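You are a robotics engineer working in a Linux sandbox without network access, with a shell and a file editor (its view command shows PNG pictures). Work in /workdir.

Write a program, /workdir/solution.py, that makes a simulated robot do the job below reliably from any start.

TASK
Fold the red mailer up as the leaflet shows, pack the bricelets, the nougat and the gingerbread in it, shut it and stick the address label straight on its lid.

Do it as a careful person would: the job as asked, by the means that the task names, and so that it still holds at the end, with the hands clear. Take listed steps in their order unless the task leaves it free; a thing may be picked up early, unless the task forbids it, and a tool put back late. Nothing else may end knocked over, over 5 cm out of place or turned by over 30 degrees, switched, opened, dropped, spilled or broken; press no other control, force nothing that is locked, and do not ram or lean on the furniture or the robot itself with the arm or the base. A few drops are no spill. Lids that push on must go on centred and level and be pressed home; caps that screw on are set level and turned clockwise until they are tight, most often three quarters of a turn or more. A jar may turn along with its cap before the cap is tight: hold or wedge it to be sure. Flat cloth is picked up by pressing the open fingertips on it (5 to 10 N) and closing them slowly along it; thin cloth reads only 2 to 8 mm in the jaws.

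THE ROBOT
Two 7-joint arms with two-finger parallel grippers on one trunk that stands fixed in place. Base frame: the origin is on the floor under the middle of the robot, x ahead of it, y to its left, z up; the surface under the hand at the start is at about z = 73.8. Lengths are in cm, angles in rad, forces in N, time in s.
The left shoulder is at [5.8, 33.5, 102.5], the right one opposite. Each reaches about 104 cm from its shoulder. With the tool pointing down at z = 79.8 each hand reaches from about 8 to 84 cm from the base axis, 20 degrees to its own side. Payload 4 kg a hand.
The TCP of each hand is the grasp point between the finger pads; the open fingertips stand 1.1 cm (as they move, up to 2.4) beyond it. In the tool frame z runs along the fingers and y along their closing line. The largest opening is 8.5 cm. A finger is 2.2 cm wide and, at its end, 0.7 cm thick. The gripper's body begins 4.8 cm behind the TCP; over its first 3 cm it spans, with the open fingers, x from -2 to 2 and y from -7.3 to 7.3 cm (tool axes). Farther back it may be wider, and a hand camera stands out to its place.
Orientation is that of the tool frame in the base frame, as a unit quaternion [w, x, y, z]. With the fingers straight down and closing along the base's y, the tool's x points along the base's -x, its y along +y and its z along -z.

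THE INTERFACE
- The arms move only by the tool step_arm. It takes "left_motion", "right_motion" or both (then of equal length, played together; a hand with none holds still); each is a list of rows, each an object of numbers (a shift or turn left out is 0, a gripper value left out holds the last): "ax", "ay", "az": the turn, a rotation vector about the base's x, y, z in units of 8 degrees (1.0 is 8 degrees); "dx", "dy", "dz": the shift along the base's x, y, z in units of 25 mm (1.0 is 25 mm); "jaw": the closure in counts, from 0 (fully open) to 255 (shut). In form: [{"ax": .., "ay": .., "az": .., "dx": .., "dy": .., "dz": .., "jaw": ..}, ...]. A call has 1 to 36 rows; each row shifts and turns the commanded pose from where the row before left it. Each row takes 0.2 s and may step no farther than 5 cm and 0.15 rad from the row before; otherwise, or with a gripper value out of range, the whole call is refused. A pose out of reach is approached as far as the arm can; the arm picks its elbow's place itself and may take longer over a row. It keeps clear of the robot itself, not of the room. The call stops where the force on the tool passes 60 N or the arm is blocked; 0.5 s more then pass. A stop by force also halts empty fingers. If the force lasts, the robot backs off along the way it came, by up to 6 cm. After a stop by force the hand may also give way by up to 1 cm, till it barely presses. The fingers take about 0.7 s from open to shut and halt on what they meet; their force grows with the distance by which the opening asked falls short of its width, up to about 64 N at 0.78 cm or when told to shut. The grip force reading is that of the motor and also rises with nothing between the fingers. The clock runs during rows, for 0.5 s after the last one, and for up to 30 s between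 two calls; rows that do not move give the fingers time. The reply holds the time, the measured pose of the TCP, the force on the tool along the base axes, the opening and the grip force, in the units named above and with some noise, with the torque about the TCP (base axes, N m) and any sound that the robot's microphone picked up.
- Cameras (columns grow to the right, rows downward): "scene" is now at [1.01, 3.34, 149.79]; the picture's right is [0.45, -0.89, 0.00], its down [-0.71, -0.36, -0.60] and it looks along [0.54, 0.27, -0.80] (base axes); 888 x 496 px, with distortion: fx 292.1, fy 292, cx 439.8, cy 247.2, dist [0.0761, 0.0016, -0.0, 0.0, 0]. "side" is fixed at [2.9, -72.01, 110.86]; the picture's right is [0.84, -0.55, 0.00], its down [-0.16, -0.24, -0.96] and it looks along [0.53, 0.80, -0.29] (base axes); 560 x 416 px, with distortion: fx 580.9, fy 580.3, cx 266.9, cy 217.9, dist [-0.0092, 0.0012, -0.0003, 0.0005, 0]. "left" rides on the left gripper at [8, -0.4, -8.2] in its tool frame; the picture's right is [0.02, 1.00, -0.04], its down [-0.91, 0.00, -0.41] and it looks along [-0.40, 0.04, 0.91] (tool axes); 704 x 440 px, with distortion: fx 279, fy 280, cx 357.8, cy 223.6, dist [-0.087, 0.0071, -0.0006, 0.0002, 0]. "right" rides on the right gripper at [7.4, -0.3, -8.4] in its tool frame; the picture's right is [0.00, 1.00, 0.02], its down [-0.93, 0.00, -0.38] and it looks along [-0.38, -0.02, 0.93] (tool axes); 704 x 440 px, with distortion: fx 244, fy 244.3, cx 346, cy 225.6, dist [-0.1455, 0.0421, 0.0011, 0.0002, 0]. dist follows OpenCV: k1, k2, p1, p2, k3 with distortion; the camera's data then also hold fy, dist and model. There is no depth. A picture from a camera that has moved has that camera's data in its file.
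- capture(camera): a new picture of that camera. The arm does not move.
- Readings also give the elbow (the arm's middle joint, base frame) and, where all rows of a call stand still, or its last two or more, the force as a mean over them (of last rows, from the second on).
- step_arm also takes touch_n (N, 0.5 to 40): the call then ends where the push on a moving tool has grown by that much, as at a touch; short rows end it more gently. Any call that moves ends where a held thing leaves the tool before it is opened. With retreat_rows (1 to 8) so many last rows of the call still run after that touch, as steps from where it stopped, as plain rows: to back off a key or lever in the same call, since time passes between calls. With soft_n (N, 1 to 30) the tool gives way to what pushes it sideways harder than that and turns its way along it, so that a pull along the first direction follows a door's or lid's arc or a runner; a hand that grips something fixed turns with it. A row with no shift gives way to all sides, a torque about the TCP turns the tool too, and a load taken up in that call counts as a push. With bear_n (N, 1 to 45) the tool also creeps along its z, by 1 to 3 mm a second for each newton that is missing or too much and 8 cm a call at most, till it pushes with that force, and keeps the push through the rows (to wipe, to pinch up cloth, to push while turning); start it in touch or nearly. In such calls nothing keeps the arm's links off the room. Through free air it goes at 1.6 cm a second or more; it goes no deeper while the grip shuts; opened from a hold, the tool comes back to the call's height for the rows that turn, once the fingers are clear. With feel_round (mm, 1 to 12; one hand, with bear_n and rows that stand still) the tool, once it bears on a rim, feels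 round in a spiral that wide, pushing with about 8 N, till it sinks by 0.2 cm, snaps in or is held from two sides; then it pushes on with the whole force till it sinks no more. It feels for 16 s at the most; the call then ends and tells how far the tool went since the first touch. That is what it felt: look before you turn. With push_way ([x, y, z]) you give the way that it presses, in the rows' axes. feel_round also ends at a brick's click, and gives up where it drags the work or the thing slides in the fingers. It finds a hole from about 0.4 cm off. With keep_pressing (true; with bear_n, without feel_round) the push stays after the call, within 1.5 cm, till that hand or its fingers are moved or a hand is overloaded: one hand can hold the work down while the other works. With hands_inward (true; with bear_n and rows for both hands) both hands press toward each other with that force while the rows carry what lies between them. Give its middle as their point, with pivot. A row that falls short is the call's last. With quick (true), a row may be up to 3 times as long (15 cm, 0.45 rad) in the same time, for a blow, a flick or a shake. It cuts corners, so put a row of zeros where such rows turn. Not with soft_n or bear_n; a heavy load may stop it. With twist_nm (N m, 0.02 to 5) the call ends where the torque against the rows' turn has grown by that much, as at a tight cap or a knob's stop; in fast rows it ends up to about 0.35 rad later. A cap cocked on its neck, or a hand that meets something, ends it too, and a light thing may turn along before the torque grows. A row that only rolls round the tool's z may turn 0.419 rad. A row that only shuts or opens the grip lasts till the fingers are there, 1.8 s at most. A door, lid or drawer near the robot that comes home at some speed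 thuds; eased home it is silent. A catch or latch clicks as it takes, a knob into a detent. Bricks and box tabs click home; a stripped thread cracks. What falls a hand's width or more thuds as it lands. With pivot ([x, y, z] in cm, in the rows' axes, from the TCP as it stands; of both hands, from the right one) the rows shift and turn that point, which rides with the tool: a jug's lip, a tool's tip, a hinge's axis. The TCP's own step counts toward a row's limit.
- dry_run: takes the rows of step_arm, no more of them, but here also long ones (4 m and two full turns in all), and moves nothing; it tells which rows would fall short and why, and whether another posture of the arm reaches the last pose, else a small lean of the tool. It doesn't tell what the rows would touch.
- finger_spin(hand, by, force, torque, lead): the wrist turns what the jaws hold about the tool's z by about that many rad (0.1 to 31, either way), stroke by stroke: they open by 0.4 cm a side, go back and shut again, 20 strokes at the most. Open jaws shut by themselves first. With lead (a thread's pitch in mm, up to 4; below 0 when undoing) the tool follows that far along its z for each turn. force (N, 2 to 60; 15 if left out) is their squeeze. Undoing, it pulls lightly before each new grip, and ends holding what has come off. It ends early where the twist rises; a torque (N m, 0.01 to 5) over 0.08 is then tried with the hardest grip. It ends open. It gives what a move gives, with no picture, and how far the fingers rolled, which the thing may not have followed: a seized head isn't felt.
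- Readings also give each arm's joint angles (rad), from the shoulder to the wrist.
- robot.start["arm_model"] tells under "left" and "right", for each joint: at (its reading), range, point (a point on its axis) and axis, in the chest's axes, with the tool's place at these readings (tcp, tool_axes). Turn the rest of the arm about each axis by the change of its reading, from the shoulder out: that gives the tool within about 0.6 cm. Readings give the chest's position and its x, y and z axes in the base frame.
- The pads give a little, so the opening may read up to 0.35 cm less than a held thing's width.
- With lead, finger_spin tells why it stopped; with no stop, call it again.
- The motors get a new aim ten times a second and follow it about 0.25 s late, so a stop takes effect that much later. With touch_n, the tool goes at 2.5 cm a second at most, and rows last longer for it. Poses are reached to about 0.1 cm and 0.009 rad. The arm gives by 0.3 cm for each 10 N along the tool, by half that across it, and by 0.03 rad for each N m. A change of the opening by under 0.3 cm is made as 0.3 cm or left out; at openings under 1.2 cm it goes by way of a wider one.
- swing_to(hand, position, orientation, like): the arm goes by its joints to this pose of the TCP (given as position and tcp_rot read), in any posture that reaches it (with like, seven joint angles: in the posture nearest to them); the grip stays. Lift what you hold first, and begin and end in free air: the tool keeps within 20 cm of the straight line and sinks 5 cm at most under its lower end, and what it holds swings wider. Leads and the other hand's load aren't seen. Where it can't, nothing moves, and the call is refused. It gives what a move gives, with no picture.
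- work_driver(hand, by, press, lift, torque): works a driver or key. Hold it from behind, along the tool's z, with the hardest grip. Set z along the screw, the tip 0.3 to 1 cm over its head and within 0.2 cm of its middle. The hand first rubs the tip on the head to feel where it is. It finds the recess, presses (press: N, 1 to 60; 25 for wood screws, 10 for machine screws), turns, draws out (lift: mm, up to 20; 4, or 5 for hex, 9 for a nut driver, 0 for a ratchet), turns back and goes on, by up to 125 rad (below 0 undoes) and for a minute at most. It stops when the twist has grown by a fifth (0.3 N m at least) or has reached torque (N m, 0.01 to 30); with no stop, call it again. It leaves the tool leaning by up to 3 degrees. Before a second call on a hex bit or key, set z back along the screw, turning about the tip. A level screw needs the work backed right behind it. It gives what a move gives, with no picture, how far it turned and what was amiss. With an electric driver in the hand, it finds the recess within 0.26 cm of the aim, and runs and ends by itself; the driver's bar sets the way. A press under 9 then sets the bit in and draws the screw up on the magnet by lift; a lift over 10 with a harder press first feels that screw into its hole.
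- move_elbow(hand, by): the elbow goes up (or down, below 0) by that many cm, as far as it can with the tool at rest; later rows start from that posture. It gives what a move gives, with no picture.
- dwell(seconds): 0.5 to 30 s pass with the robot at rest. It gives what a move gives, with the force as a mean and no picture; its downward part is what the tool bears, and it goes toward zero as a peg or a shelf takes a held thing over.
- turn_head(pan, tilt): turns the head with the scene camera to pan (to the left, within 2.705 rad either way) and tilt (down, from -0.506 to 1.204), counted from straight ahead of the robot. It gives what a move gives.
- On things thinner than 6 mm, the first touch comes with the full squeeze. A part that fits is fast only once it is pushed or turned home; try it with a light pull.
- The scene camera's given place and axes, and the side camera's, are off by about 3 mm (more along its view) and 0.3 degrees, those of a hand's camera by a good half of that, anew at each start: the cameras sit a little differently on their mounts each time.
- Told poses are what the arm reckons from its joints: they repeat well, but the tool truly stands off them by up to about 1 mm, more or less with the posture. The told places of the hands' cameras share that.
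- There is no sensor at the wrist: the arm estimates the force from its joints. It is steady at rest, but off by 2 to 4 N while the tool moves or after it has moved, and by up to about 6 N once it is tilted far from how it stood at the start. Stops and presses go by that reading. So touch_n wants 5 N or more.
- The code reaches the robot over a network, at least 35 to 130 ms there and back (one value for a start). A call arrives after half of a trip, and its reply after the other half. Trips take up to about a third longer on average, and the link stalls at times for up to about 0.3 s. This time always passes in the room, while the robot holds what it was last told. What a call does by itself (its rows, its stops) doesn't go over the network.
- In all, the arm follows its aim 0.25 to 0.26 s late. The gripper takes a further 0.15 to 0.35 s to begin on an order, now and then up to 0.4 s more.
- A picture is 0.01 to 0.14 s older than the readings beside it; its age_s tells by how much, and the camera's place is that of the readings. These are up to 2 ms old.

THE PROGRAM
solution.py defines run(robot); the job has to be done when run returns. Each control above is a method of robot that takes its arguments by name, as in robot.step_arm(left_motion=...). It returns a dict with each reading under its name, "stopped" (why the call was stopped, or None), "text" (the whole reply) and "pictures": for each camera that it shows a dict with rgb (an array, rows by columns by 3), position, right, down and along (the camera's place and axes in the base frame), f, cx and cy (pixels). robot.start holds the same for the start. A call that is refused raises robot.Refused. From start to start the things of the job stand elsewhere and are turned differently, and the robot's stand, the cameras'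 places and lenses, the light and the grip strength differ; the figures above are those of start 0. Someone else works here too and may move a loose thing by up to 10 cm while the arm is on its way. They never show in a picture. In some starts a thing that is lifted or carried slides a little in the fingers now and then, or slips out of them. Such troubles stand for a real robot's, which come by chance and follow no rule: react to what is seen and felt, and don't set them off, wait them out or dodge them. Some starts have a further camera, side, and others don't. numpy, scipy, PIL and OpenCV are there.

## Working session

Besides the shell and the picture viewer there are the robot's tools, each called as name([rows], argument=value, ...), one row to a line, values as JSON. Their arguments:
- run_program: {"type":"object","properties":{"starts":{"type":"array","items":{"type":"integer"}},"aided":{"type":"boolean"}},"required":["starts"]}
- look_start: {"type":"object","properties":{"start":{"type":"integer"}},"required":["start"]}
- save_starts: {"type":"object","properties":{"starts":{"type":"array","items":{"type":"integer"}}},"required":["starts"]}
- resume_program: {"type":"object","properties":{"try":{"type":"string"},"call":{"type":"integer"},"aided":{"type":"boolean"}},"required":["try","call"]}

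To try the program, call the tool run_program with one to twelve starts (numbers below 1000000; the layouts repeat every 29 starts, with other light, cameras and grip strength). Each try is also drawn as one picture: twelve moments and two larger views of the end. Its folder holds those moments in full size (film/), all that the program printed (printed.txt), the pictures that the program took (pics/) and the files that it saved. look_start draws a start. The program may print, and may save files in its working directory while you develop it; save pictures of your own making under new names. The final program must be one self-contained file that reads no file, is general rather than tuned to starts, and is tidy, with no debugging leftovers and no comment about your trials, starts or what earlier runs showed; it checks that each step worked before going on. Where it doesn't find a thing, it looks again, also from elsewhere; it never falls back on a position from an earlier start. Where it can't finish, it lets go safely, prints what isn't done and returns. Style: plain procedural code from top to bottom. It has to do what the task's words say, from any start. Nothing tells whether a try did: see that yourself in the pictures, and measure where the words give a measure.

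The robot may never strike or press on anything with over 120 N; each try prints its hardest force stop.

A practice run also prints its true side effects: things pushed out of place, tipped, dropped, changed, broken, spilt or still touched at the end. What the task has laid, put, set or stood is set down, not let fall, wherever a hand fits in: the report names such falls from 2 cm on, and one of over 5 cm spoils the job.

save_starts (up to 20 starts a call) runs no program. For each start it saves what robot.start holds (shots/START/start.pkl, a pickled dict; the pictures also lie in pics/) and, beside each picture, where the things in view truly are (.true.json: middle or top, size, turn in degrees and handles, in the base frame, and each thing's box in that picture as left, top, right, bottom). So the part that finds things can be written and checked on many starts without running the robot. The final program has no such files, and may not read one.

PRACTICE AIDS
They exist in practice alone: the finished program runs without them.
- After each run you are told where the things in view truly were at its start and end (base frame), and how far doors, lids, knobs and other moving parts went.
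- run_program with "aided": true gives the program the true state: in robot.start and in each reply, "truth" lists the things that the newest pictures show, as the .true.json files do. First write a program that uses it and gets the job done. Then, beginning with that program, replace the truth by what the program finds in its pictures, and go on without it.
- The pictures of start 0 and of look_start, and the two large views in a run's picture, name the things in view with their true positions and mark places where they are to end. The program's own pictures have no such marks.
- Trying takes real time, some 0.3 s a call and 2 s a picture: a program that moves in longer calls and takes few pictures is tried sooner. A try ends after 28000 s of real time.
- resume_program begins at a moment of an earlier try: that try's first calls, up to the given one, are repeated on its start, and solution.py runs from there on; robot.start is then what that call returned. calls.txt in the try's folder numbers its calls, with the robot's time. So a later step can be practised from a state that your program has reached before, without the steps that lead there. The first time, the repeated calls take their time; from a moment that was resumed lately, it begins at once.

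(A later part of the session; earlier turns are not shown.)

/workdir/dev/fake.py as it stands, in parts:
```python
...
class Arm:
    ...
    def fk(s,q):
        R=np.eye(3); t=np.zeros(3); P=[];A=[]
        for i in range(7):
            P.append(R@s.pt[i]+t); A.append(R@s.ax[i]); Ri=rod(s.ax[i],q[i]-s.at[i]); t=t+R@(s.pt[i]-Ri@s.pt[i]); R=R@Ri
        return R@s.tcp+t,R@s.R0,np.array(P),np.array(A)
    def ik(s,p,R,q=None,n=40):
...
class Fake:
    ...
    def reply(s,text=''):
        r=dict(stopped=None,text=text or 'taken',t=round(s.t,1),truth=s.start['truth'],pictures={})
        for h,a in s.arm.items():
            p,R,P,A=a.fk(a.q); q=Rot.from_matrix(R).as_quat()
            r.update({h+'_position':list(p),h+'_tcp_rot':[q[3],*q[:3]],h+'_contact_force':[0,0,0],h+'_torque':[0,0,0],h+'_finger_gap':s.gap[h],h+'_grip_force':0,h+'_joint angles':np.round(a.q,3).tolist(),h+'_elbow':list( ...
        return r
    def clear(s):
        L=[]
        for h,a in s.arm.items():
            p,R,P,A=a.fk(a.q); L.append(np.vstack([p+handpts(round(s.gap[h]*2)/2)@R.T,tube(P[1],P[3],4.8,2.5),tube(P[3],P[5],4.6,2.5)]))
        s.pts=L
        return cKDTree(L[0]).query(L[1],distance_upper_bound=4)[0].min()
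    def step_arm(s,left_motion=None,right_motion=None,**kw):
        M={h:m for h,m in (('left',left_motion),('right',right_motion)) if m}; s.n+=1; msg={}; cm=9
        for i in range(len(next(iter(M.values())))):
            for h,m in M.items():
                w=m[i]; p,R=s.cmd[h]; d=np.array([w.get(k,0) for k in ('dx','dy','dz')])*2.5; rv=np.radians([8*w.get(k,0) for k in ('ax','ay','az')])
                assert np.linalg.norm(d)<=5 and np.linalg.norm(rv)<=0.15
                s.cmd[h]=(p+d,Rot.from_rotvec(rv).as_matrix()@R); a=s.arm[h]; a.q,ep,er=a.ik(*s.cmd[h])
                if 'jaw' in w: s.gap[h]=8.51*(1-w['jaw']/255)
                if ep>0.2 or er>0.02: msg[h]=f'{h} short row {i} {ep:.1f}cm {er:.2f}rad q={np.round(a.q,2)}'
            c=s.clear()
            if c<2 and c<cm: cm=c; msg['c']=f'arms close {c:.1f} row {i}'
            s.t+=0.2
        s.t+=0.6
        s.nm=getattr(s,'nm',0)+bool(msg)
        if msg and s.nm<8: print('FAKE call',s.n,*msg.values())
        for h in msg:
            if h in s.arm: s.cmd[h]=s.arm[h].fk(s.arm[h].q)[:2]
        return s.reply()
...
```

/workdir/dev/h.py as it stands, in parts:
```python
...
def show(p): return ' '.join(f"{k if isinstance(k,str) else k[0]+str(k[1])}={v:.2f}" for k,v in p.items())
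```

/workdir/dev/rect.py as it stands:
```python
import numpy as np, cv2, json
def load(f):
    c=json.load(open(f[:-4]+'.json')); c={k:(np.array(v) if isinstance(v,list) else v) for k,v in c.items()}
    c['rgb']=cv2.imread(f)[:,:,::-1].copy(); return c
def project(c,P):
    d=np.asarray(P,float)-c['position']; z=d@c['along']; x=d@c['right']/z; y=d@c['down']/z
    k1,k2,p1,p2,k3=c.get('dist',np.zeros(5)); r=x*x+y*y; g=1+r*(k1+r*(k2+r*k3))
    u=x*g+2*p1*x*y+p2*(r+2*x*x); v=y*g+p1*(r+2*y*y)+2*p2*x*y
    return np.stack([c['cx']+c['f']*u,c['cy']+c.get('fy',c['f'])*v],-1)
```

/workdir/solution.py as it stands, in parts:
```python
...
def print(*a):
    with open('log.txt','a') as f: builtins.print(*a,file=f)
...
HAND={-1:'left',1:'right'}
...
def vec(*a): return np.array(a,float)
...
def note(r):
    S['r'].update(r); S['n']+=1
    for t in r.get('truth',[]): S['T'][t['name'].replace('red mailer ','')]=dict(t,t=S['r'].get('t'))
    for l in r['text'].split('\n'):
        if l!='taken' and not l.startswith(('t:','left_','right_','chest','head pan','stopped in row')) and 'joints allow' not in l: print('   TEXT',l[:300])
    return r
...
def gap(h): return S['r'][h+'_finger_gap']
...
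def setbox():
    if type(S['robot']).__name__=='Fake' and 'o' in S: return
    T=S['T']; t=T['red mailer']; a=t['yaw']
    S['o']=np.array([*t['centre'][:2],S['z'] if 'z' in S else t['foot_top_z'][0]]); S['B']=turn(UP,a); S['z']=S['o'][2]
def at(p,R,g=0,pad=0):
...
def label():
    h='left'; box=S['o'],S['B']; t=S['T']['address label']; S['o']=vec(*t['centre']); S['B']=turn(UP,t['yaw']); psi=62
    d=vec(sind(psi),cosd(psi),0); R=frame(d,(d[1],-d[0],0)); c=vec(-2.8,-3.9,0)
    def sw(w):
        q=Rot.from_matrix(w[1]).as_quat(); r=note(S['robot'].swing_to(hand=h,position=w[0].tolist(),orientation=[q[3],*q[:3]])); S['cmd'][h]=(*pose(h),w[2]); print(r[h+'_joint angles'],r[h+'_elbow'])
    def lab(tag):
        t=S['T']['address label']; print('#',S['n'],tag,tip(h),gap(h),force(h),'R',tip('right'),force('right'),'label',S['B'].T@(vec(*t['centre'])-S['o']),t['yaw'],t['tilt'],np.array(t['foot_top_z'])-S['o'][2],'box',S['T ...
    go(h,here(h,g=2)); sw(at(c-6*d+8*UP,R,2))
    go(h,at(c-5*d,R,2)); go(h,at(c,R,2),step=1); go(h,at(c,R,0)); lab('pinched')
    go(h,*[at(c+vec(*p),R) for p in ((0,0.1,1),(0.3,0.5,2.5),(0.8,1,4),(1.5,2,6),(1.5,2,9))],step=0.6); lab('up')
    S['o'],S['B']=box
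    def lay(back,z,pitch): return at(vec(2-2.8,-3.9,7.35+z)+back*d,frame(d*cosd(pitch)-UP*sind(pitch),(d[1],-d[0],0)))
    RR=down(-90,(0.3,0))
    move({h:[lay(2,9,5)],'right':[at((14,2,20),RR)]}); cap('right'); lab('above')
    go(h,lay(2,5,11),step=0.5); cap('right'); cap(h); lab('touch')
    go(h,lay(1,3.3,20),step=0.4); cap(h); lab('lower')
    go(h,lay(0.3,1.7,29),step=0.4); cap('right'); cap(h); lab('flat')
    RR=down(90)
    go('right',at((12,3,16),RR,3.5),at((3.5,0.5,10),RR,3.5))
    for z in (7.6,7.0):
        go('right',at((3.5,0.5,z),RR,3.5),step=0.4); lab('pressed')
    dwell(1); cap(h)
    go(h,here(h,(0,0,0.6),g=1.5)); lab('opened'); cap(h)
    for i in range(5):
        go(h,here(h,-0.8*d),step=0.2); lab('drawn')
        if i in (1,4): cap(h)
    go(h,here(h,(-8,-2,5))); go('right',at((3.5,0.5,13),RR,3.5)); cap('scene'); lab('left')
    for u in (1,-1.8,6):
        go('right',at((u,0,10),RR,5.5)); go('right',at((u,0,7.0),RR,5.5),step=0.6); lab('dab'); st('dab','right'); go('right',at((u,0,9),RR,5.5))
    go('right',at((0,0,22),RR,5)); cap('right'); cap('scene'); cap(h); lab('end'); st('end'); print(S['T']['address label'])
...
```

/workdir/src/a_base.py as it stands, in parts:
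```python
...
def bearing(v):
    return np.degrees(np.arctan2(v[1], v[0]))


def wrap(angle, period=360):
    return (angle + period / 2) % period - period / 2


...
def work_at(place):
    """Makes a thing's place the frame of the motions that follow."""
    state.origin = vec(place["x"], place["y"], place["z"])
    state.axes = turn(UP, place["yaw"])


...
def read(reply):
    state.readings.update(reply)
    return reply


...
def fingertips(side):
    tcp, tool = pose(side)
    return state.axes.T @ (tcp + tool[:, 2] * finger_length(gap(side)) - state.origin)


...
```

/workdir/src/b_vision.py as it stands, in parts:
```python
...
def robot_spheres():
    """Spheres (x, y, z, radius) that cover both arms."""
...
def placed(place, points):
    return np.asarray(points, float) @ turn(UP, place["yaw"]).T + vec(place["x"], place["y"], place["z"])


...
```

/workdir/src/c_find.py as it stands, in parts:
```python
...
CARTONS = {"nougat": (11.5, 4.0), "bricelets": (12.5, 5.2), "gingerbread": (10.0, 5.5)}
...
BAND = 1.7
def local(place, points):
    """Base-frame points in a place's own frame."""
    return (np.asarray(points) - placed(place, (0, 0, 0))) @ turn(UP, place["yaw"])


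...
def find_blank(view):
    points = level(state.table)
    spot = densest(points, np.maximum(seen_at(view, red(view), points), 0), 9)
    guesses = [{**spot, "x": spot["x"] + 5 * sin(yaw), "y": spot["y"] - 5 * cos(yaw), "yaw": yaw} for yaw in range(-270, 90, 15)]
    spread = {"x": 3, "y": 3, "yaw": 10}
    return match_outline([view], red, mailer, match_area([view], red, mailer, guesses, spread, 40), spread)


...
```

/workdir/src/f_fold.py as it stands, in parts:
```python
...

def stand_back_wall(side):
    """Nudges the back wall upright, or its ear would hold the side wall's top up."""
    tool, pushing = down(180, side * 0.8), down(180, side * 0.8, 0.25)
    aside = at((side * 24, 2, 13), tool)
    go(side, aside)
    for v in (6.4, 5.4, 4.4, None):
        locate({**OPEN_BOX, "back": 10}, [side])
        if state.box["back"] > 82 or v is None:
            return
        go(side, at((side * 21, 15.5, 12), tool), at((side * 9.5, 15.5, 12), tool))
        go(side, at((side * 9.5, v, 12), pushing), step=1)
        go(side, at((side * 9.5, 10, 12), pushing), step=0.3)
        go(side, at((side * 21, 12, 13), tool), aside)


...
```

```bash
cd /workdir && cat > src/z_dev.py <<'E'


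# ================================================================ development wrapper (not part of the final file)
import sys as _sys, pickle as _pk, base64 as _b64, traceback as _tb, zlib as _z
_D = dict(n=0, T={}, step=0, sph={})
np.set_printoptions(precision=2, suppress=True, linewidth=200)
def _log(*a):
    with open('log.txt', 'a') as f: print(*a, file=f)
def _short(n): return ''.join(w[0] for w in n.split()) if ' ' in n else n
def _v(a, k=1): return '(' + ' '.join(f'{x:.{k}f}' for x in a) + ')'
class _Proxy:
    def __init__(s, r): s.r = r; s.start = r.start; s.Refused = r.Refused
    def __getattr__(s, name):
        def call(**kw):
            f = _sys._getframe(1)
            while f.f_code.co_name in ('move', 'go', 'wait', 'swing', 'look', '<listcomp>', '<lambda>'): f = f.f_back
            _D['n'] += 1
            try: r = getattr(s.r, name)(**kw)
            except Exception as e: _log('!REFUSED', name, f.f_code.co_name, f.f_lineno, e); raise
            for t in r.get('truth', []) or []: _D['T'][t['name'].replace('red mailer ', '')] = dict(t, n=_D['n'])
            if name == 'capture':
                _D['sph'][_D['n']] = robot_spheres(); _pk.dump(_D['sph'], open('spheres.pkl', 'wb')); return r
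            state.readings.update(r); _D['moved'] = _D['n']
            hs = [k for k in SIDES if HAND[k] + '_motion' in kw or kw.get('hand') == HAND[k]] or SIDES
            _log(f"#{_D['n']} {f.f_code.co_name}:{f.f_lineno}", *[f"{HAND[k][0].upper()}{_v(fingertips(k))} g{gap(k):.2f}/{r[HAND[k]+'_grip_force']:.0f} F{_v(state.axes.T @ r[HAND[k]+'_contact_force'], 0)}" for k in hs], _truth(_D['n']))
            if r['stopped']: _log('!STOP', r['stopped'][:100])
            for l in r['text'].split('\n'):
                if l != 'taken' and not l.startswith(('t:', 'left_', 'right_', 'chest', 'head pan', 'stopped in row')) and 'joints allow' not in l:
                    _log('!TEXT', l[:250], *([r['left_joint angles'], r['right_joint angles']] if 'reach' in l else []))
            return r
        return call
def _truth(since):
    m = _D['T'].get('red mailer')
    if not m or m['n'] < since: return ''
    return f"| {_v(state.axes.T @ (vec(*m['centre']) - state.origin))} {wrap(m['yaw'] - bearing(state.axes[:, 0])):.0f} t{m['tilt']} " + ' '.join(f"{_short(n)}={t['now']:.0f}" for n, t in sorted(_D['T'].items()) if 'now' in t and abs(t['now']) > 1.5 and t['n'] >= since)
def _show(p, keys=None): return ' '.join(f"{k if isinstance(k, str) else k[0] + str(k[1])}={p[k]:.{2 if k in ('x','y','z','fit','width') else 1}f}" for k in (keys or p) if k in p)
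def _wrap(name, after):
    f = globals()[name]
    def g(*a, **k):
        r = f(*a, **k); after(r, *a, **k); return r
    globals()[name] = g
def _thing(n, p, off=0):
    t = _D['T'].get(n)
    return f"| err {_v(placed(p, (0, off, 0)) - t['centre'])} {wrap(p['yaw'] - t['yaw'], 180):.1f} {t['size']} t{t['tilt']}" if t and t['n'] > _D.get('moved', 0) else ''
_wrap('locate', lambda r, creases=None, *a, **k: _log('=box', _show(state.box, ['x', 'y', 'yaw', *(creases or {}), 'fit']), _truth(_D.get('moved', 0))))
_wrap('measure_carton', lambda r, n, *a: _log('=' + n, _show(r), _thing(n, r)))
_wrap('measure_label', lambda r, *a, **k: _log('=label', _show(r), _thing('address label', r, BAND / 2)))
_wrap('find_edge', lambda r, *a: _log('=edge', _show(r)))
_wrap('calibrate', lambda r: _log('=cal', _show(state.box), _v(state.mounts.values()), _D['T'].get('red mailer')))
_wrap('choose_places', lambda r: _log('=places', _show(state.overhang), _show(state.bench)))
_wrap('match_outline', lambda r, v, c, sh, *a: r['fit'] <= 0.6 and sh is mailer and _log('!lowfit', _show(r)))
def _step(name):
    f = globals()[name]
    def g(*a):
        if _sys._getframe(1).f_code.co_name != 'run': return f(*a)
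        i = _D['step']; _D['step'] += 1
        if i < _FROM or i > _TO: return
        if i == _FROM and _STATE:
            d = _pk.loads(_z.decompress(_b64.b64decode(_STATE))); _D['n'] = d.pop('n'); d['readings'].update(state.readings); vars(state).update(d)
        d = {k: v for k, v in vars(state).items() if k != 'robot'}; d['readings'] = {k: v for k, v in d['readings'].items() if k not in ('pictures', 'truth')}
        _pk.dump(dict(d, n=_D['n']), open(f'state{i}.pkl', 'wb'))
        _log(f"STEP {i} {name} {a} call {_D['n']} t {state.readings['t']}", state.readings['left_joint angles'], state.readings['right_joint angles'])
        try: f(*a)
        except Exception: _log('!FAIL', _tb.format_exc()[-700:]); raise
    globals()[name] = g
for _n in _STEPS: _step(_n)
_run = run
def run(robot):
    _run(_Proxy(robot))
E
cat > dev/mk <<'E'
#!/usr/bin/env python3
"""dev/mk [final | TO | TRY FROM [TO]] : builds solution.py"""
import sys,glob,re,base64,zlib,pickle
a=sys.argv[1:]; s=''.join(open(f).read() for f in sorted(glob.glob('/workdir/src/[a-y]_*.py')))
if a!=['final']:
    st,fr,to=None,0,99
    if len(a)==1: to=int(a[0])
    elif a:
        fr=int(a[1]); to=int(a[2]) if len(a)>2 else 99; d=glob.glob(f'/workdir/runs/{a[0]}')[0]; b=open(f'{d}/state{fr}.pkl','rb').read(); st=base64.b64encode(zlib.compress(b)); print('resume',d.split('/')[-1],'call',pickle.loads(b)['n'])
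    names=list(dict.fromkeys(re.findall(r'^        \("[^"]+", (\w+)',open('/workdir/src/y_run.py').read(),re.M)))
    s+=f'\n_STATE={st!r}\n_FROM,_TO,_STEPS={fr},{to},{names}\n'+open('/workdir/src/z_dev.py').read()
open('/workdir/solution.py','w').write(s); compile(s,'solution.py','exec')
E
chmod +x dev/mk; cat > dev/fake2.py <<'E'
"""kinematics-only run of the whole program with stubbed seeing: python3 dev/fake2.py starts..."""
exec(open('/workdir/dev/h.py').read())
import fake
class F(fake.Fake):
    def reply(s,text=''):
        r=super().reply(text)
        for h in s.arm: r[h+'_grip_force']=10; r[h+'_finger_gap']=max(r[h+'_finger_gap'],s.mingap)
        return r
    def where(s):
        f=sys._getframe(2)
        while f.f_code.co_name in ('move','go','wait','swing'): f=f.f_back
        return f'{f.f_code.co_name}:{f.f_lineno}'
    def swing_to(s,hand,position,orientation,like=None):
        w,x,y,z=orientation; R=Rotation.from_quat([x,y,z,w]).as_matrix(); a=s.arm[hand]
        q,e,er=a.ik(vec(*position),R,np.array(like or [-1.24,1.19,-0.21,1.67,-0.91,1.6,-1.92]),100); a.q=q; s.cmd[hand]=a.fk(q)[:2]
        if e>0.2: print('   swing short',s.where(),e,q)
        return s.reply()
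    def step_arm(s,left_motion=None,right_motion=None,**kw):
        M={h:m for h,m in (('left',left_motion),('right',right_motion)) if m}; msg={}; cm=9; far=0; near=99
        for i in range(len(next(iter(M.values())))):
            for h,m in M.items():
                w=m[i]; p,R=s.cmd[h]; d=np.array([w[k] for k in ('dx','dy','dz')])*2.5; rv=np.radians([8*w[k] for k in ('ax','ay','az')])
                assert np.linalg.norm(d)<=5 and np.linalg.norm(rv)<=0.15,s.where()
                s.cmd[h]=(p+d,Rotation.from_rotvec(rv).as_matrix()@R); a=s.arm[h]; a.q,ep,er=a.ik(*s.cmd[h]); s.gap[h]=8.51*(1-w['jaw']/255)
                if ep>0.2 or er>0.02: msg[h]=f'{h} SHORT {ep:.1f}cm {er:.2f}rad q={np.round(a.q,2)}'
                elif h not in msg and (a.q[3]<0.3 or np.minimum(a.q-a.lim[:,0],a.lim[:,1]-a.q).min()<0.06): msg[h]=f'{h} marginal q={np.round(a.q,2)}'
            if i%3==0 or i==len(m)-1:
                c=s.clear()
                if c<1.5 and c<cm: cm=c; msg['c']=f'arms close {c:.1f}'
                P=local(s.feeder,np.vstack(s.pts)); P=P[(abs(P[:,0])<6)&(abs(P[:,1]-4.65)<5.9)]
                if len(P) and P[:,2].min()<0.3: msg['f']=f'FEEDER {P[:,2].min():.1f}'
                P=local(state.edge,np.vstack(s.pts))
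                if ((P[:,1]>47+0.3*P[:,2])&(P[:,2]<30)&(abs(P[:,0])<28)).any(): msg['l']='LEAFLET'
            s.t+=0.2
        s.t+=0.6
        if msg: print('  ',s.where(),*msg.values())
        r=s.reply()
        if kw.get('touch_n')==8: r['stopped']='stopped in row 28 x'
        return r
EDGE={0:(26.3,4),1:(37,4.5),2:(35.5,6),3:(29.6,4.5),4:(26.7,-5),5:(33.4,4),6:(44.7,-4.5),7:(39.3,3.5),8:(27.5,4.5),9:(41.8,-6.5),10:(44.5,3.5),11:(28.2,3.5)}
_roll,_bring,_aside,_cal=roll_in,bring,set_aside,calibrate
def P(n,**k):
    t=T[n]; return dict(x=t['centre'][0],y=t['centre'][1],z=t['foot_top_z'][0],yaw=t['yaw'],length=t['size'][0],width=t['size'][1],fit=1,**k)
def look(*c): return [None]*len(c)
def find_blank(v): return P('red mailer')
def find_edge(v,b): return state.edge
def spot_label(v): p=P('address label'); return {**p,**dict(zip('xyz',placed(p,(0,-BAND/2,0))))}
def measure_label(v,g,*a): return dict(g,fit=1)
def spot_carton(n,v): return C[n]
def measure_carton(n,v,g): return g
def match_outline(v,c,sh,g,*a): return dict(g,fit=1)
def calibrate(): _cal(); state.box=P('red mailer'); state.table=state.box['z']
def locate(creases=None,hands=(),others=({},),**k):
    state.box.update(others[0])
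    for k in creases or {}: state.box.setdefault(k,0)
    f=sys._getframe(1)
    if f.f_code.co_name=='bring': state.box.update(f.f_locals['goal'])
    if f.f_code.co_name=='stand_back_wall': state.box['back']=70 if f.f_locals['v']==6.4 else 84
    work_at(state.box); return 0
def roll_in(s): R.mingap=0.65; r=_roll(s); R.mingap=0.19; return r
def set_aside(n,spot): print('   aside',n,vec(spot['x']-C[n]['x'],spot['y']-C[n]['y']),spot['yaw']); C[n]=spot; _aside(n,spot)
import os
if os.path.exists('/workdir/dev/fake_more.py'): exec(open('/workdir/dev/fake_more.py').read())
for s in map(int,sys.argv[1:]):
    print('==',s); R=F(s); R.mingap=0.19; T=R.T; C={n:P(n) for n in CARTONS}; R.feeder=spot_label(0); m=P('red mailer')
    state.edge=dict(x=EDGE[s][0]-m['y']*np.tan(np.radians(EDGE[s][1])),y=m['y'],z=m['z'],yaw=EDGE[s][1]-90,fit=1)
    run(R); print('   ',show(state.overhang),'|',show(state.bench),'t',round(R.t),getattr(state,'heading',0))
E
sed -i 's/"yaw": yaw} for yaw in range(-270, 90, 15)\]/"yaw": yaw, **dict.fromkeys(PANELS, 0)}\n               for yaw in range(-270, 90, 15)]/' src/c_find.py
export OMP_NUM_THREADS=1; (python3 dev/fake2.py 0 2 4 > /tmp/f1.txt 2>&1 & python3 dev/fake2.py 6 9 10 > /tmp/f2.txt 2>&1; wait); cat /tmp/f1.txt /tmp/f2.txt | cut -c1-200
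```

```text
== 0
   aside nougat [-2. -4.] 56.0
   aside bricelets [ 20. -16.] 0
   aside gingerbread [ 4. -2.] 56.0
   raise_front:66 right marginal q=[-1.18 -0.02 -1.97  2.5   0.4   0.34  2.05]
   pinch_front:43 right marginal q=[-2.25 -0.29 -3.    2.43 -0.95  0.23  2.39]
   pinch_front:44 right marginal q=[-2.48 -0.56 -3.05  2.4  -1.64  0.41  2.66]
   crease_back:91 right marginal q=[-2.53 -0.53 -3.04  2.34 -1.42  0.43  2.46]
   crease_back:95 right marginal q=[-2.53 -0.53 -3.04  2.35 -1.42  0.43  2.47]
   crease_back:99 right marginal q=[-2.5  -0.45 -3.01  2.32 -1.22  0.46  2.25]
   bring:21 right marginal q=[-2.52 -0.53 -3.05  2.34 -1.43  0.42  2.46]
   raise_flap:166 right marginal q=[-2.82 -0.69 -3.01  1.98 -1.22  0.75  2.39]
   raise_flap:170 right marginal q=[-2.82 -0.69 -3.01  1.98 -1.22  0.75  2.39]
   second_side:231 right marginal q=[-2.46 -0.44 -2.57  1.79 -0.32  0.99  3.04]
   fold_ears:121 right SHORT 10.6cm 0.16rad q=[-2.73 -1.9  -0.95  0.99 -3.05  2.04  3.05]
   fold_ears:122 right SHORT 3.2cm 0.10rad q=[-2.11 -2.2  -0.99  2.02 -2.94  2.04  3.05]
   fold_ears:126 right SHORT 7.0cm 0.23rad q=[-2.04 -2.2  -1.05  2.18 -2.84  2.04  3.05]
   fold_ears:129 right SHORT 10.9cm 0.39rad q=[-1.85 -1.9  -1.02  1.81 -2.03  2.04  3.05] arms close 0.6
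   fold_ears:130 right SHORT 7.7cm 0.25rad q=[-2.01 -1.79 -1.04  1.51 -2.11  2.04  3.05] arms close 0.1
   fold_ears:132 right SHORT 11.0cm 0.38rad q=[-2.15 -1.43 -1.25  1.24 -1.68  2.04  3.05] arms close 0.1
   stand_back_wall:140 right SHORT 5.7cm 0.43rad q=[-3.01 -0.59 -3.05  1.53 -0.45  1.08  3.05]
   stand_back_wall:145 right SHORT 3.6cm 0.20rad q=[-2.97 -1.05 -3.05  0.77 -0.65  1.38  3.05]
   stand_back_wall:146 right SHORT 4.2cm 0.24rad q=[-2.93 -0.97 -3.05  0.95 -0.63  1.47  3.05]
   stand_back_wall:147 right SHORT 4.1cm 0.18rad q=[-2.98 -1.13 -3.05  0.64 -0.68  1.63  3.05]
   stand_back_wall:148 right SHORT 5.4cm 0.44rad q=[-3.05 -0.61 -3.05  1.49 -0.47  1.15  3.05]
   raise_flap:166 right SHORT 3.0cm 0.31rad q=[-3.05 -0.53 -3.05  1.65 -0.33  1.04  3.05]
   raise_flap:167 right SHORT 4.0cm 0.37rad q=[-3.05 -0.68 -3.05  1.67 -0.32  0.91  3.05]
   raise_flap:168 right SHORT 4.6cm 0.37rad q=[-3.05 -0.69 -3.05  1.64 -0.35  0.94  3.05]
   raise_flap:170 right SHORT 5.4cm 0.36rad q=[-3.05 -0.67 -3.05  1.61 -0.38  1.    3.05]
   raise_flap:172 right SHORT 1.4cm 0.11rad q=[-2.74 -0.58 -3.05  1.67 -0.46  0.84  3.05]
   roll_in:193 right SHORT 1.8cm 0.15rad q=[-2.77 -0.58 -3.05  1.71 -0.42  0.82  3.05]
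   roll_in:194 right SHORT 1.5cm 0.12rad q=[-2.68 -0.7  -3.05  1.67 -0.5   0.73  3.05]
   roll_in:195 right SHORT 0.3cm 0.03rad q=[-2.67 -0.71 -3.05  1.67 -0.45  0.71  3.05]
   second_side:242 right SHORT 0.9cm 0.06rad q=[-3.02 -0.32 -3.05  1.44  0.01  1.38  3.05]
   pick:19 right marginal q=[-3.05 -0.32 -3.03  1.46 -0.04  1.37  3.05]
   fold_wing:28 right SHORT 1.2cm 0.08rad q=[-2.93 -0.39 -3.05  1.48 -0.33  1.25  3.05]
   fold_wing:31 right marginal q=[-2.97 -0.41 -3.05  1.49 -0.39  1.24  3.05]
   fold_wings:52 right SHORT 1.5cm 0.10rad q=[-2.97 -0.43 -3.05  1.4  -0.31  1.3   3.05]
   fold_wing:28 right SHORT 2.7cm 0.21rad q=[-2.95 -0.5  -3.05  1.54 -0.34  1.1   3.05]
   fold_wing:40 right SHORT 0.6cm 0.05rad q=[-2.62 -0.54 -3.05  1.78 -0.55  0.39  3.05]
   fold_wing:42 right SHORT 2.5cm 0.19rad q=[-2.91 -0.48 -3.05  1.62 -0.36  1.03  3.05]
   fold_tuck:59 right SHORT 0.3cm 0.02rad q=[-2.81 -0.4  -3.05  1.83 -0.27  0.76  3.05]
   fold_tuck:61 left marginal q=[ 1.15  0.87  0.85  2.49  0.05 -1.24  0.81]
   fold_tuck:63 left marginal q=[ 1.15  0.97  0.83  2.5  -0.04 -1.36  0.8 ]
   fold_tuck:67 right SHORT 3.7cm 0.29rad q=[-2.91 -0.45 -3.05  1.83 -0.33  0.85  3.05]
   tuck_in:98 right SHORT 0.6cm 0.05rad q=[-3.05 -0.51 -3.05  1.81 -0.47  0.89  3.05]
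   tuck_in:98 left SHORT 16.3cm 0.94rad q=[ 1.04  1.18  1.83  1.81  1.6  -2.03 -3.05]
   tuck_in:100 left SHORT 11.4cm 0.95rad q=[ 1.36  0.82  1.55  2.13  1.65 -1.44 -3.05]
   tuck_in:102 arms close 0.6
   tuck_in:104 left marginal q=[-0.25  0.67 -0.96  2.08  1.2   0.36 -3.05]
   tuck_in:105 left marginal q=[-0.    0.55 -0.59  2.15  1.13  0.1  -3.05]
   shut_lid:115 right SHORT 3.2cm 0.29rad q=[-3.05 -0.5  -3.05  1.72 -0.4   1.02  3.05]
   shut_lid:115 right SHORT 3.9cm 0.36rad q=[-3.05 -0.49 -3.05  1.72 -0.37  1.03  3.05]
   go_home:20 right SHORT 0.1cm 0.09rad q=[-3.05 -0.32 -3.05  1.43 -0.01  1.39  3.05] left marginal q=[-0.61  1.21 -2.08  1.51  1.15  2.    2.03]
   take_label:18 left marginal q=[-0.63  1.16 -2.02  1.48  1.15  2.01  2.09]
   take_label:22 left marginal q=[-1.02  1.35 -2.07  1.8   1.22  1.99  2.24]
   lay_label:52 right marginal q=[-3.05 -0.32 -3.05  1.44 -0.03  1.38  3.02] left marginal q=[-1.04  1.22 -0.47  2.48 -1.72  1.05 -1.04]
   lay_label:58 arms close 1.3
   lay_label:59 arms close 1.5
   lay_label:60 left marginal q=[-0.63  0.91 -0.66  2.5  -2.23  0.68 -1.09]
The mailer is folded, packed, shut and labelled.
    x=34.59 y=3.34 z=73.80 yaw=-86.00 | x=51.19 y=4.50 z=73.80 yaw=-90.00 t 486 62.0
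== 2
   aside bricelets [ 10. -18.] 1.0
   second_side:242 right marginal q=[ 0.42  0.32  0.45  1.6   3.   -1.25  0.06]
   tuck_in:101 right marginal q=[ 0.75  1.16  0.98  1.01  2.1  -1.46 -3.05]
   tuck_in:102 right marginal q=[ 0.77  1.15  0.98  1.05  2.1  -1.45 -3.04] arms close 0.6
   tuck_in:106 right marginal q=[ 0.78  1.12  0.99  1.07  2.12 -1.46 -3.04]
   lay_label:52 right SHORT 12.5cm 0.42rad q=[ 0.9   1.32  2.15  2.    1.83 -2.04 -3.05]
   lay_label:52 right SHORT 14.3cm 0.47rad q=[ 0.88  1.32  2.16  2.09  1.84 -2.04 -3.05]
   lay_label:55 right SHORT 15.9cm 0.53rad q=[ 0.98  1.43  1.99  2.27  1.68 -2.04 -3.05]
   lay_label:56 right SHORT 13.8cm 0.73rad q=[ 1.18  1.53  1.92  2.17  1.62 -2.04 -3.05]
   lay_label:60 left marginal q=[-0.44  0.81 -0.75  2.51 -2.52  0.71 -1.08]
   lay_label:62 right SHORT 16.6cm 0.56rad q=[ 1.    1.43  1.96  2.29  1.64 -2.04 -3.05]
   lay_label:63 right SHORT 15.9cm 0.59rad q=[ 1.14  1.27  1.77  2.31  1.63 -1.74 -3.05]
The mailer is folded, packed, shut and labelled.
    x=44.54 y=-4.65 z=74.90 yaw=-84.00 | x=51.91 y=-3.87 z=74.90 yaw=-90.00 t 456 62.0
== 4
   aside nougat [  4. -12.] -85.0
   aside gingerbread [ 4. -4.] -29.0
   raise_flap:170 left marginal q=[-2.23 -0.67 -2.56  2.26 -2.04  0.71  3.02]
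   second_side:231 left marginal q=[-2.5  -0.41 -2.71  1.76 -0.2   1.01  3.01]
   fold_ears:121 left SHORT 10.1cm 0.14rad q=[-2.64 -1.93 -0.97  1.13 -3.05  2.04  3.05]
   fold_ears:122 left SHORT 2.6cm 0.08rad q=[-2.07 -2.15 -0.99  2.   -2.88  2.04  3.05]
   fold_ears:126 left SHORT 6.2cm 0.21rad q=[-2.01 -2.2  -1.04  2.19 -2.84  2.04  3.05]
   fold_ears:129 left SHORT 10.1cm 0.36rad q=[-1.84 -1.83 -1.04  1.76 -1.98  2.04  3.05] arms close 0.8
   fold_ears:130 left SHORT 6.8cm 0.22rad q=[-1.99 -1.75 -1.06  1.49 -2.09  2.04  3.05] arms close 0.0
   fold_ears:132 left SHORT 10.1cm 0.35rad q=[-2.1  -1.43 -1.23  1.27 -1.69  2.04  3.05] arms close 0.2
   stand_back_wall:140 left SHORT 5.1cm 0.42rad q=[-3.05 -0.62 -3.05  1.46 -0.5   1.19  3.05]
   stand_back_wall:145 left SHORT 3.2cm 0.18rad q=[-2.93 -1.02 -3.05  0.82 -0.66  1.34  3.05]
   stand_back_wall:146 left SHORT 3.8cm 0.21rad q=[-2.9  -0.95 -3.05  0.97 -0.65  1.44  3.05]
   stand_back_wall:147 left SHORT 3.5cm 0.17rad q=[-2.94 -1.09 -3.05  0.72 -0.68  1.57  3.05]
   stand_back_wall:148 left SHORT 5.1cm 0.42rad q=[-3.05 -0.62 -3.05  1.46 -0.5   1.19  3.05]
   raise_flap:166 left SHORT 3.7cm 0.31rad q=[-3.05 -0.52 -3.05  1.63 -0.36  1.08  3.05]
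   raise_flap:167 left SHORT 4.9cm 0.37rad q=[-3.05 -0.67 -3.05  1.64 -0.36  0.96  3.05]
   raise_flap:168 left SHORT 5.6cm 0.37rad q=[-3.05 -0.68 -3.05  1.62 -0.38  0.99  3.05]
   raise_flap:170 left SHORT 6.5cm 0.37rad q=[-3.05 -0.67 -3.05  1.59 -0.41  1.05  3.05]
   raise_flap:172 left SHORT 1.0cm 0.08rad q=[-2.71 -0.58 -3.05  1.66 -0.48  0.84  3.05]
   roll_in:193 left SHORT 1.5cm 0.12rad q=[-2.75 -0.58 -3.05  1.69 -0.45  0.82  3.05]
   roll_in:194 left SHORT 1.2cm 0.09rad q=[-2.65 -0.69 -3.05  1.65 -0.52  0.73  3.05]
   roll_in:195 left SHORT 0.4cm 0.03rad q=[-2.64 -0.7  -3.05  1.66 -0.49  0.72  3.05]
   second_side:242 left SHORT 0.9cm 0.06rad q=[-3.02 -0.31 -3.05  1.42  0.01  1.41  3.05]
   fold_wing:28 left SHORT 2.4cm 0.18rad q=[-2.92 -0.49 -3.05  1.54 -0.37  1.1   3.05]
   fold_wing:40 left SHORT 0.3cm 0.02rad q=[-2.59 -0.54 -3.05  1.77 -0.58  0.39  3.05]
   fold_wing:42 left SHORT 2.2cm 0.16rad q=[-2.88 -0.47 -3.05  1.62 -0.38  1.03  3.05]
   fold_wing:28 left SHORT 0.7cm 0.05rad q=[-2.9  -0.39 -3.05  1.47 -0.35  1.25  3.05]
   fold_wing:31 left marginal q=[-2.92 -0.4  -3.05  1.47 -0.39  1.25  3.  ]
   fold_tuck:61 left marginal q=[-2.35 -0.46 -3.01  2.07 -0.5  -0.37  1.6 ]
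   fold_tuck:63 left marginal q=[-2.26 -0.77 -3.02  2.25 -0.44 -1.17  1.46]
   fold_tuck:67 left SHORT 3.4cm 0.26rad q=[-2.88 -0.44 -3.05  1.82 -0.36  0.86  3.05]
   tuck_in:98 left SHORT 0.3cm 0.02rad q=[-2.78 -0.21 -3.05  1.83 -0.42  0.81  3.05]
   tuck_in:102 arms close 0.6
   shut_lid:115 left SHORT 2.6cm 0.20rad q=[-2.92 -0.46 -3.05  1.82 -0.43  0.88  3.05]
   shut_lid:115 left SHORT 3.4cm 0.26rad q=[-2.88 -0.44 -3.05  1.82 -0.36  0.86  3.05]
   go_home:20 left SHORT 0.9cm 0.06rad q=[-3.02 -0.31 -3.05  1.42  0.01  1.41  3.05]
   take_label:18 left SHORT 0.7cm 0.06rad q=[-3.01 -0.53 -3.05  1.57 -0.    1.04  3.05]
   take_label:22 left SHORT 2.4cm 0.14rad q=[-3.05 -0.28 -3.01  1.82  0.1   1.02  3.05]
   lay_label:58 arms close 1.3
   lay_label:59 arms close 1.5
   lay_label:60 left SHORT 0.6cm 0.02rad q=[-0.63  0.96 -1.16  2.53 -3.05  0.55 -0.55]
The mailer is folded, packed, shut and labelled.
    x=34.77 y=-5.33 z=74.60 yaw=-95.00 | x=50.91 y=-6.74 z=74.60 yaw=-90.00 t 460 62.0
== 6
   tuck_in:102 arms close 0.6
   lay_label:58 arms close 1.3
   lay_label:59 arms close 1.5
The mailer is folded, packed, shut and labelled.
    x=53.27 y=0.53 z=74.90 yaw=-94.50 | x=54.76 y=0.41 z=74.90 yaw=-90.00 t 431 62.0
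== 9
   aside gingerbread [ 4. -2.] -66.0
   crease_back:95 left marginal q=[ 0.23  1.38 -0.68  0.28  0.12  1.8   1.13]
   crease_back:97 left marginal q=[ 0.23  1.38 -0.68  0.28  0.12  1.8   1.13]
   fold_ears:121 left marginal q=[-0.63  1.29 -1.15  1.43  0.26  0.83  3.  ]
   fold_ears:122 left marginal q=[-0.55  1.39 -1.08  1.47  0.31  0.67  3.01]
   stand_back_wall:140 left marginal q=[-0.6   0.84 -0.92  1.74  0.07  0.74  3.  ]
   stand_back_wall:145 left marginal q=[-0.65  0.97 -0.97  1.56  0.1   0.86  3.04]
   stand_back_wall:148 left marginal q=[-0.5   1.05 -0.93  1.3   0.12  0.98  3.01]
   raise_flap:166 left marginal q=[-0.68  0.85 -0.96  1.72  0.12  0.8   2.99]
   fold_wing:28 left marginal q=[-0.33  0.55 -0.59  1.58 -0.07  1.03  3.  ]
   fold_wing:40 left marginal q=[-0.29  0.67 -0.59  1.51 -0.08  0.97  3.01]
   fold_tuck:67 left marginal q=[-0.29  0.49 -0.45  1.91 -0.36  0.72  3.05]
   tuck_in:98 left marginal q=[-0.53  0.62 -0.78  1.9  -0.04  0.69  3.03]
   tuck_in:102 arms close 0.6
   lay_label:58 arms close 1.3
   lay_label:59 arms close 1.5
   lay_label:60 left SHORT 0.6cm 0.02rad q=[-0.72  1.03 -1.17  2.53 -3.05  0.5  -0.46]
The mailer is folded, packed, shut and labelled.
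    x=49.84 y=-4.56 z=73.80 yaw=-96.50 | x=51.33 y=-4.73 z=73.80 yaw=-90.00 t 442 62.0
== 10
   crease_back:95 right marginal q=[ 0.17  1.39 -0.63  0.19  0.08  1.88  1.16]
   crease_back:97 right marginal q=[ 0.21  1.45 -0.62  0.04  0.09  1.96  1.17]
   fold_ears:121 right marginal q=[-0.66  1.15 -1.17  1.18  0.14  1.16  3.03]
   fold_ears:122 right marginal q=[-0.59  1.43 -1.14  1.32  0.35  0.84  3.04]
   stand_back_wall:140 right marginal q=[-0.77  1.01 -1.06  1.53  0.19  0.97  3.04]
   stand_back_wall:145 right marginal q=[-0.7   1.05 -1.04  1.4   0.2   1.02  3.04]
   stand_back_wall:148 right marginal q=[-0.53  1.13 -1.    1.12  0.21  1.14  3.02]
   pick:19 right SHORT 0.6cm 0.02rad q=[-0.1   1.34  0.04  0.03 -0.04  1.75  2.04]
   pick:29 right marginal q=[-0.07  1.33  0.04  0.15 -0.04  1.67  2.02]
   fold_wing:28 right marginal q=[-0.19  0.48 -0.38  1.39 -0.17  1.25  3.05]
   fold_wings:52 right marginal q=[-0.25  0.53 -0.42  1.31 -0.13  1.3   3.05]
   fold_wing:28 right marginal q=[-0.32  0.57 -0.52  1.37 -0.1   1.22  3.05]
   fold_wing:40 right marginal q=[-0.38  0.74 -0.64  1.38 -0.01  1.08  3.03]
   fold_wing:42 right marginal q=[-0.43  0.65 -0.69  1.57 -0.03  0.98  3.02]
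   fold_tuck:67 right marginal q=[-0.57  0.69 -0.78  1.79  0.06  0.77  3.03]
   tuck_in:102 arms close 0.6
   shut_lid:115 right marginal q=[-0.58  0.7  -0.74  1.75 -0.01  0.83  3.04]
   shut_lid:115 right marginal q=[-0.64  0.73 -0.83  1.77  0.07  0.81  3.05]
   go_home:20 right marginal q=[-0.61  0.63 -0.81  1.72  0.09  0.93  3.  ]
   lay_label:58 arms close 1.3
   lay_label:59 arms close 1.5
The mailer is folded, packed, shut and labelled.
    x=53.01 y=0.09 z=74.40 yaw=-86.50 | x=54.51 y=0.18 z=74.40 yaw=-90.00 t 428 62.0
```

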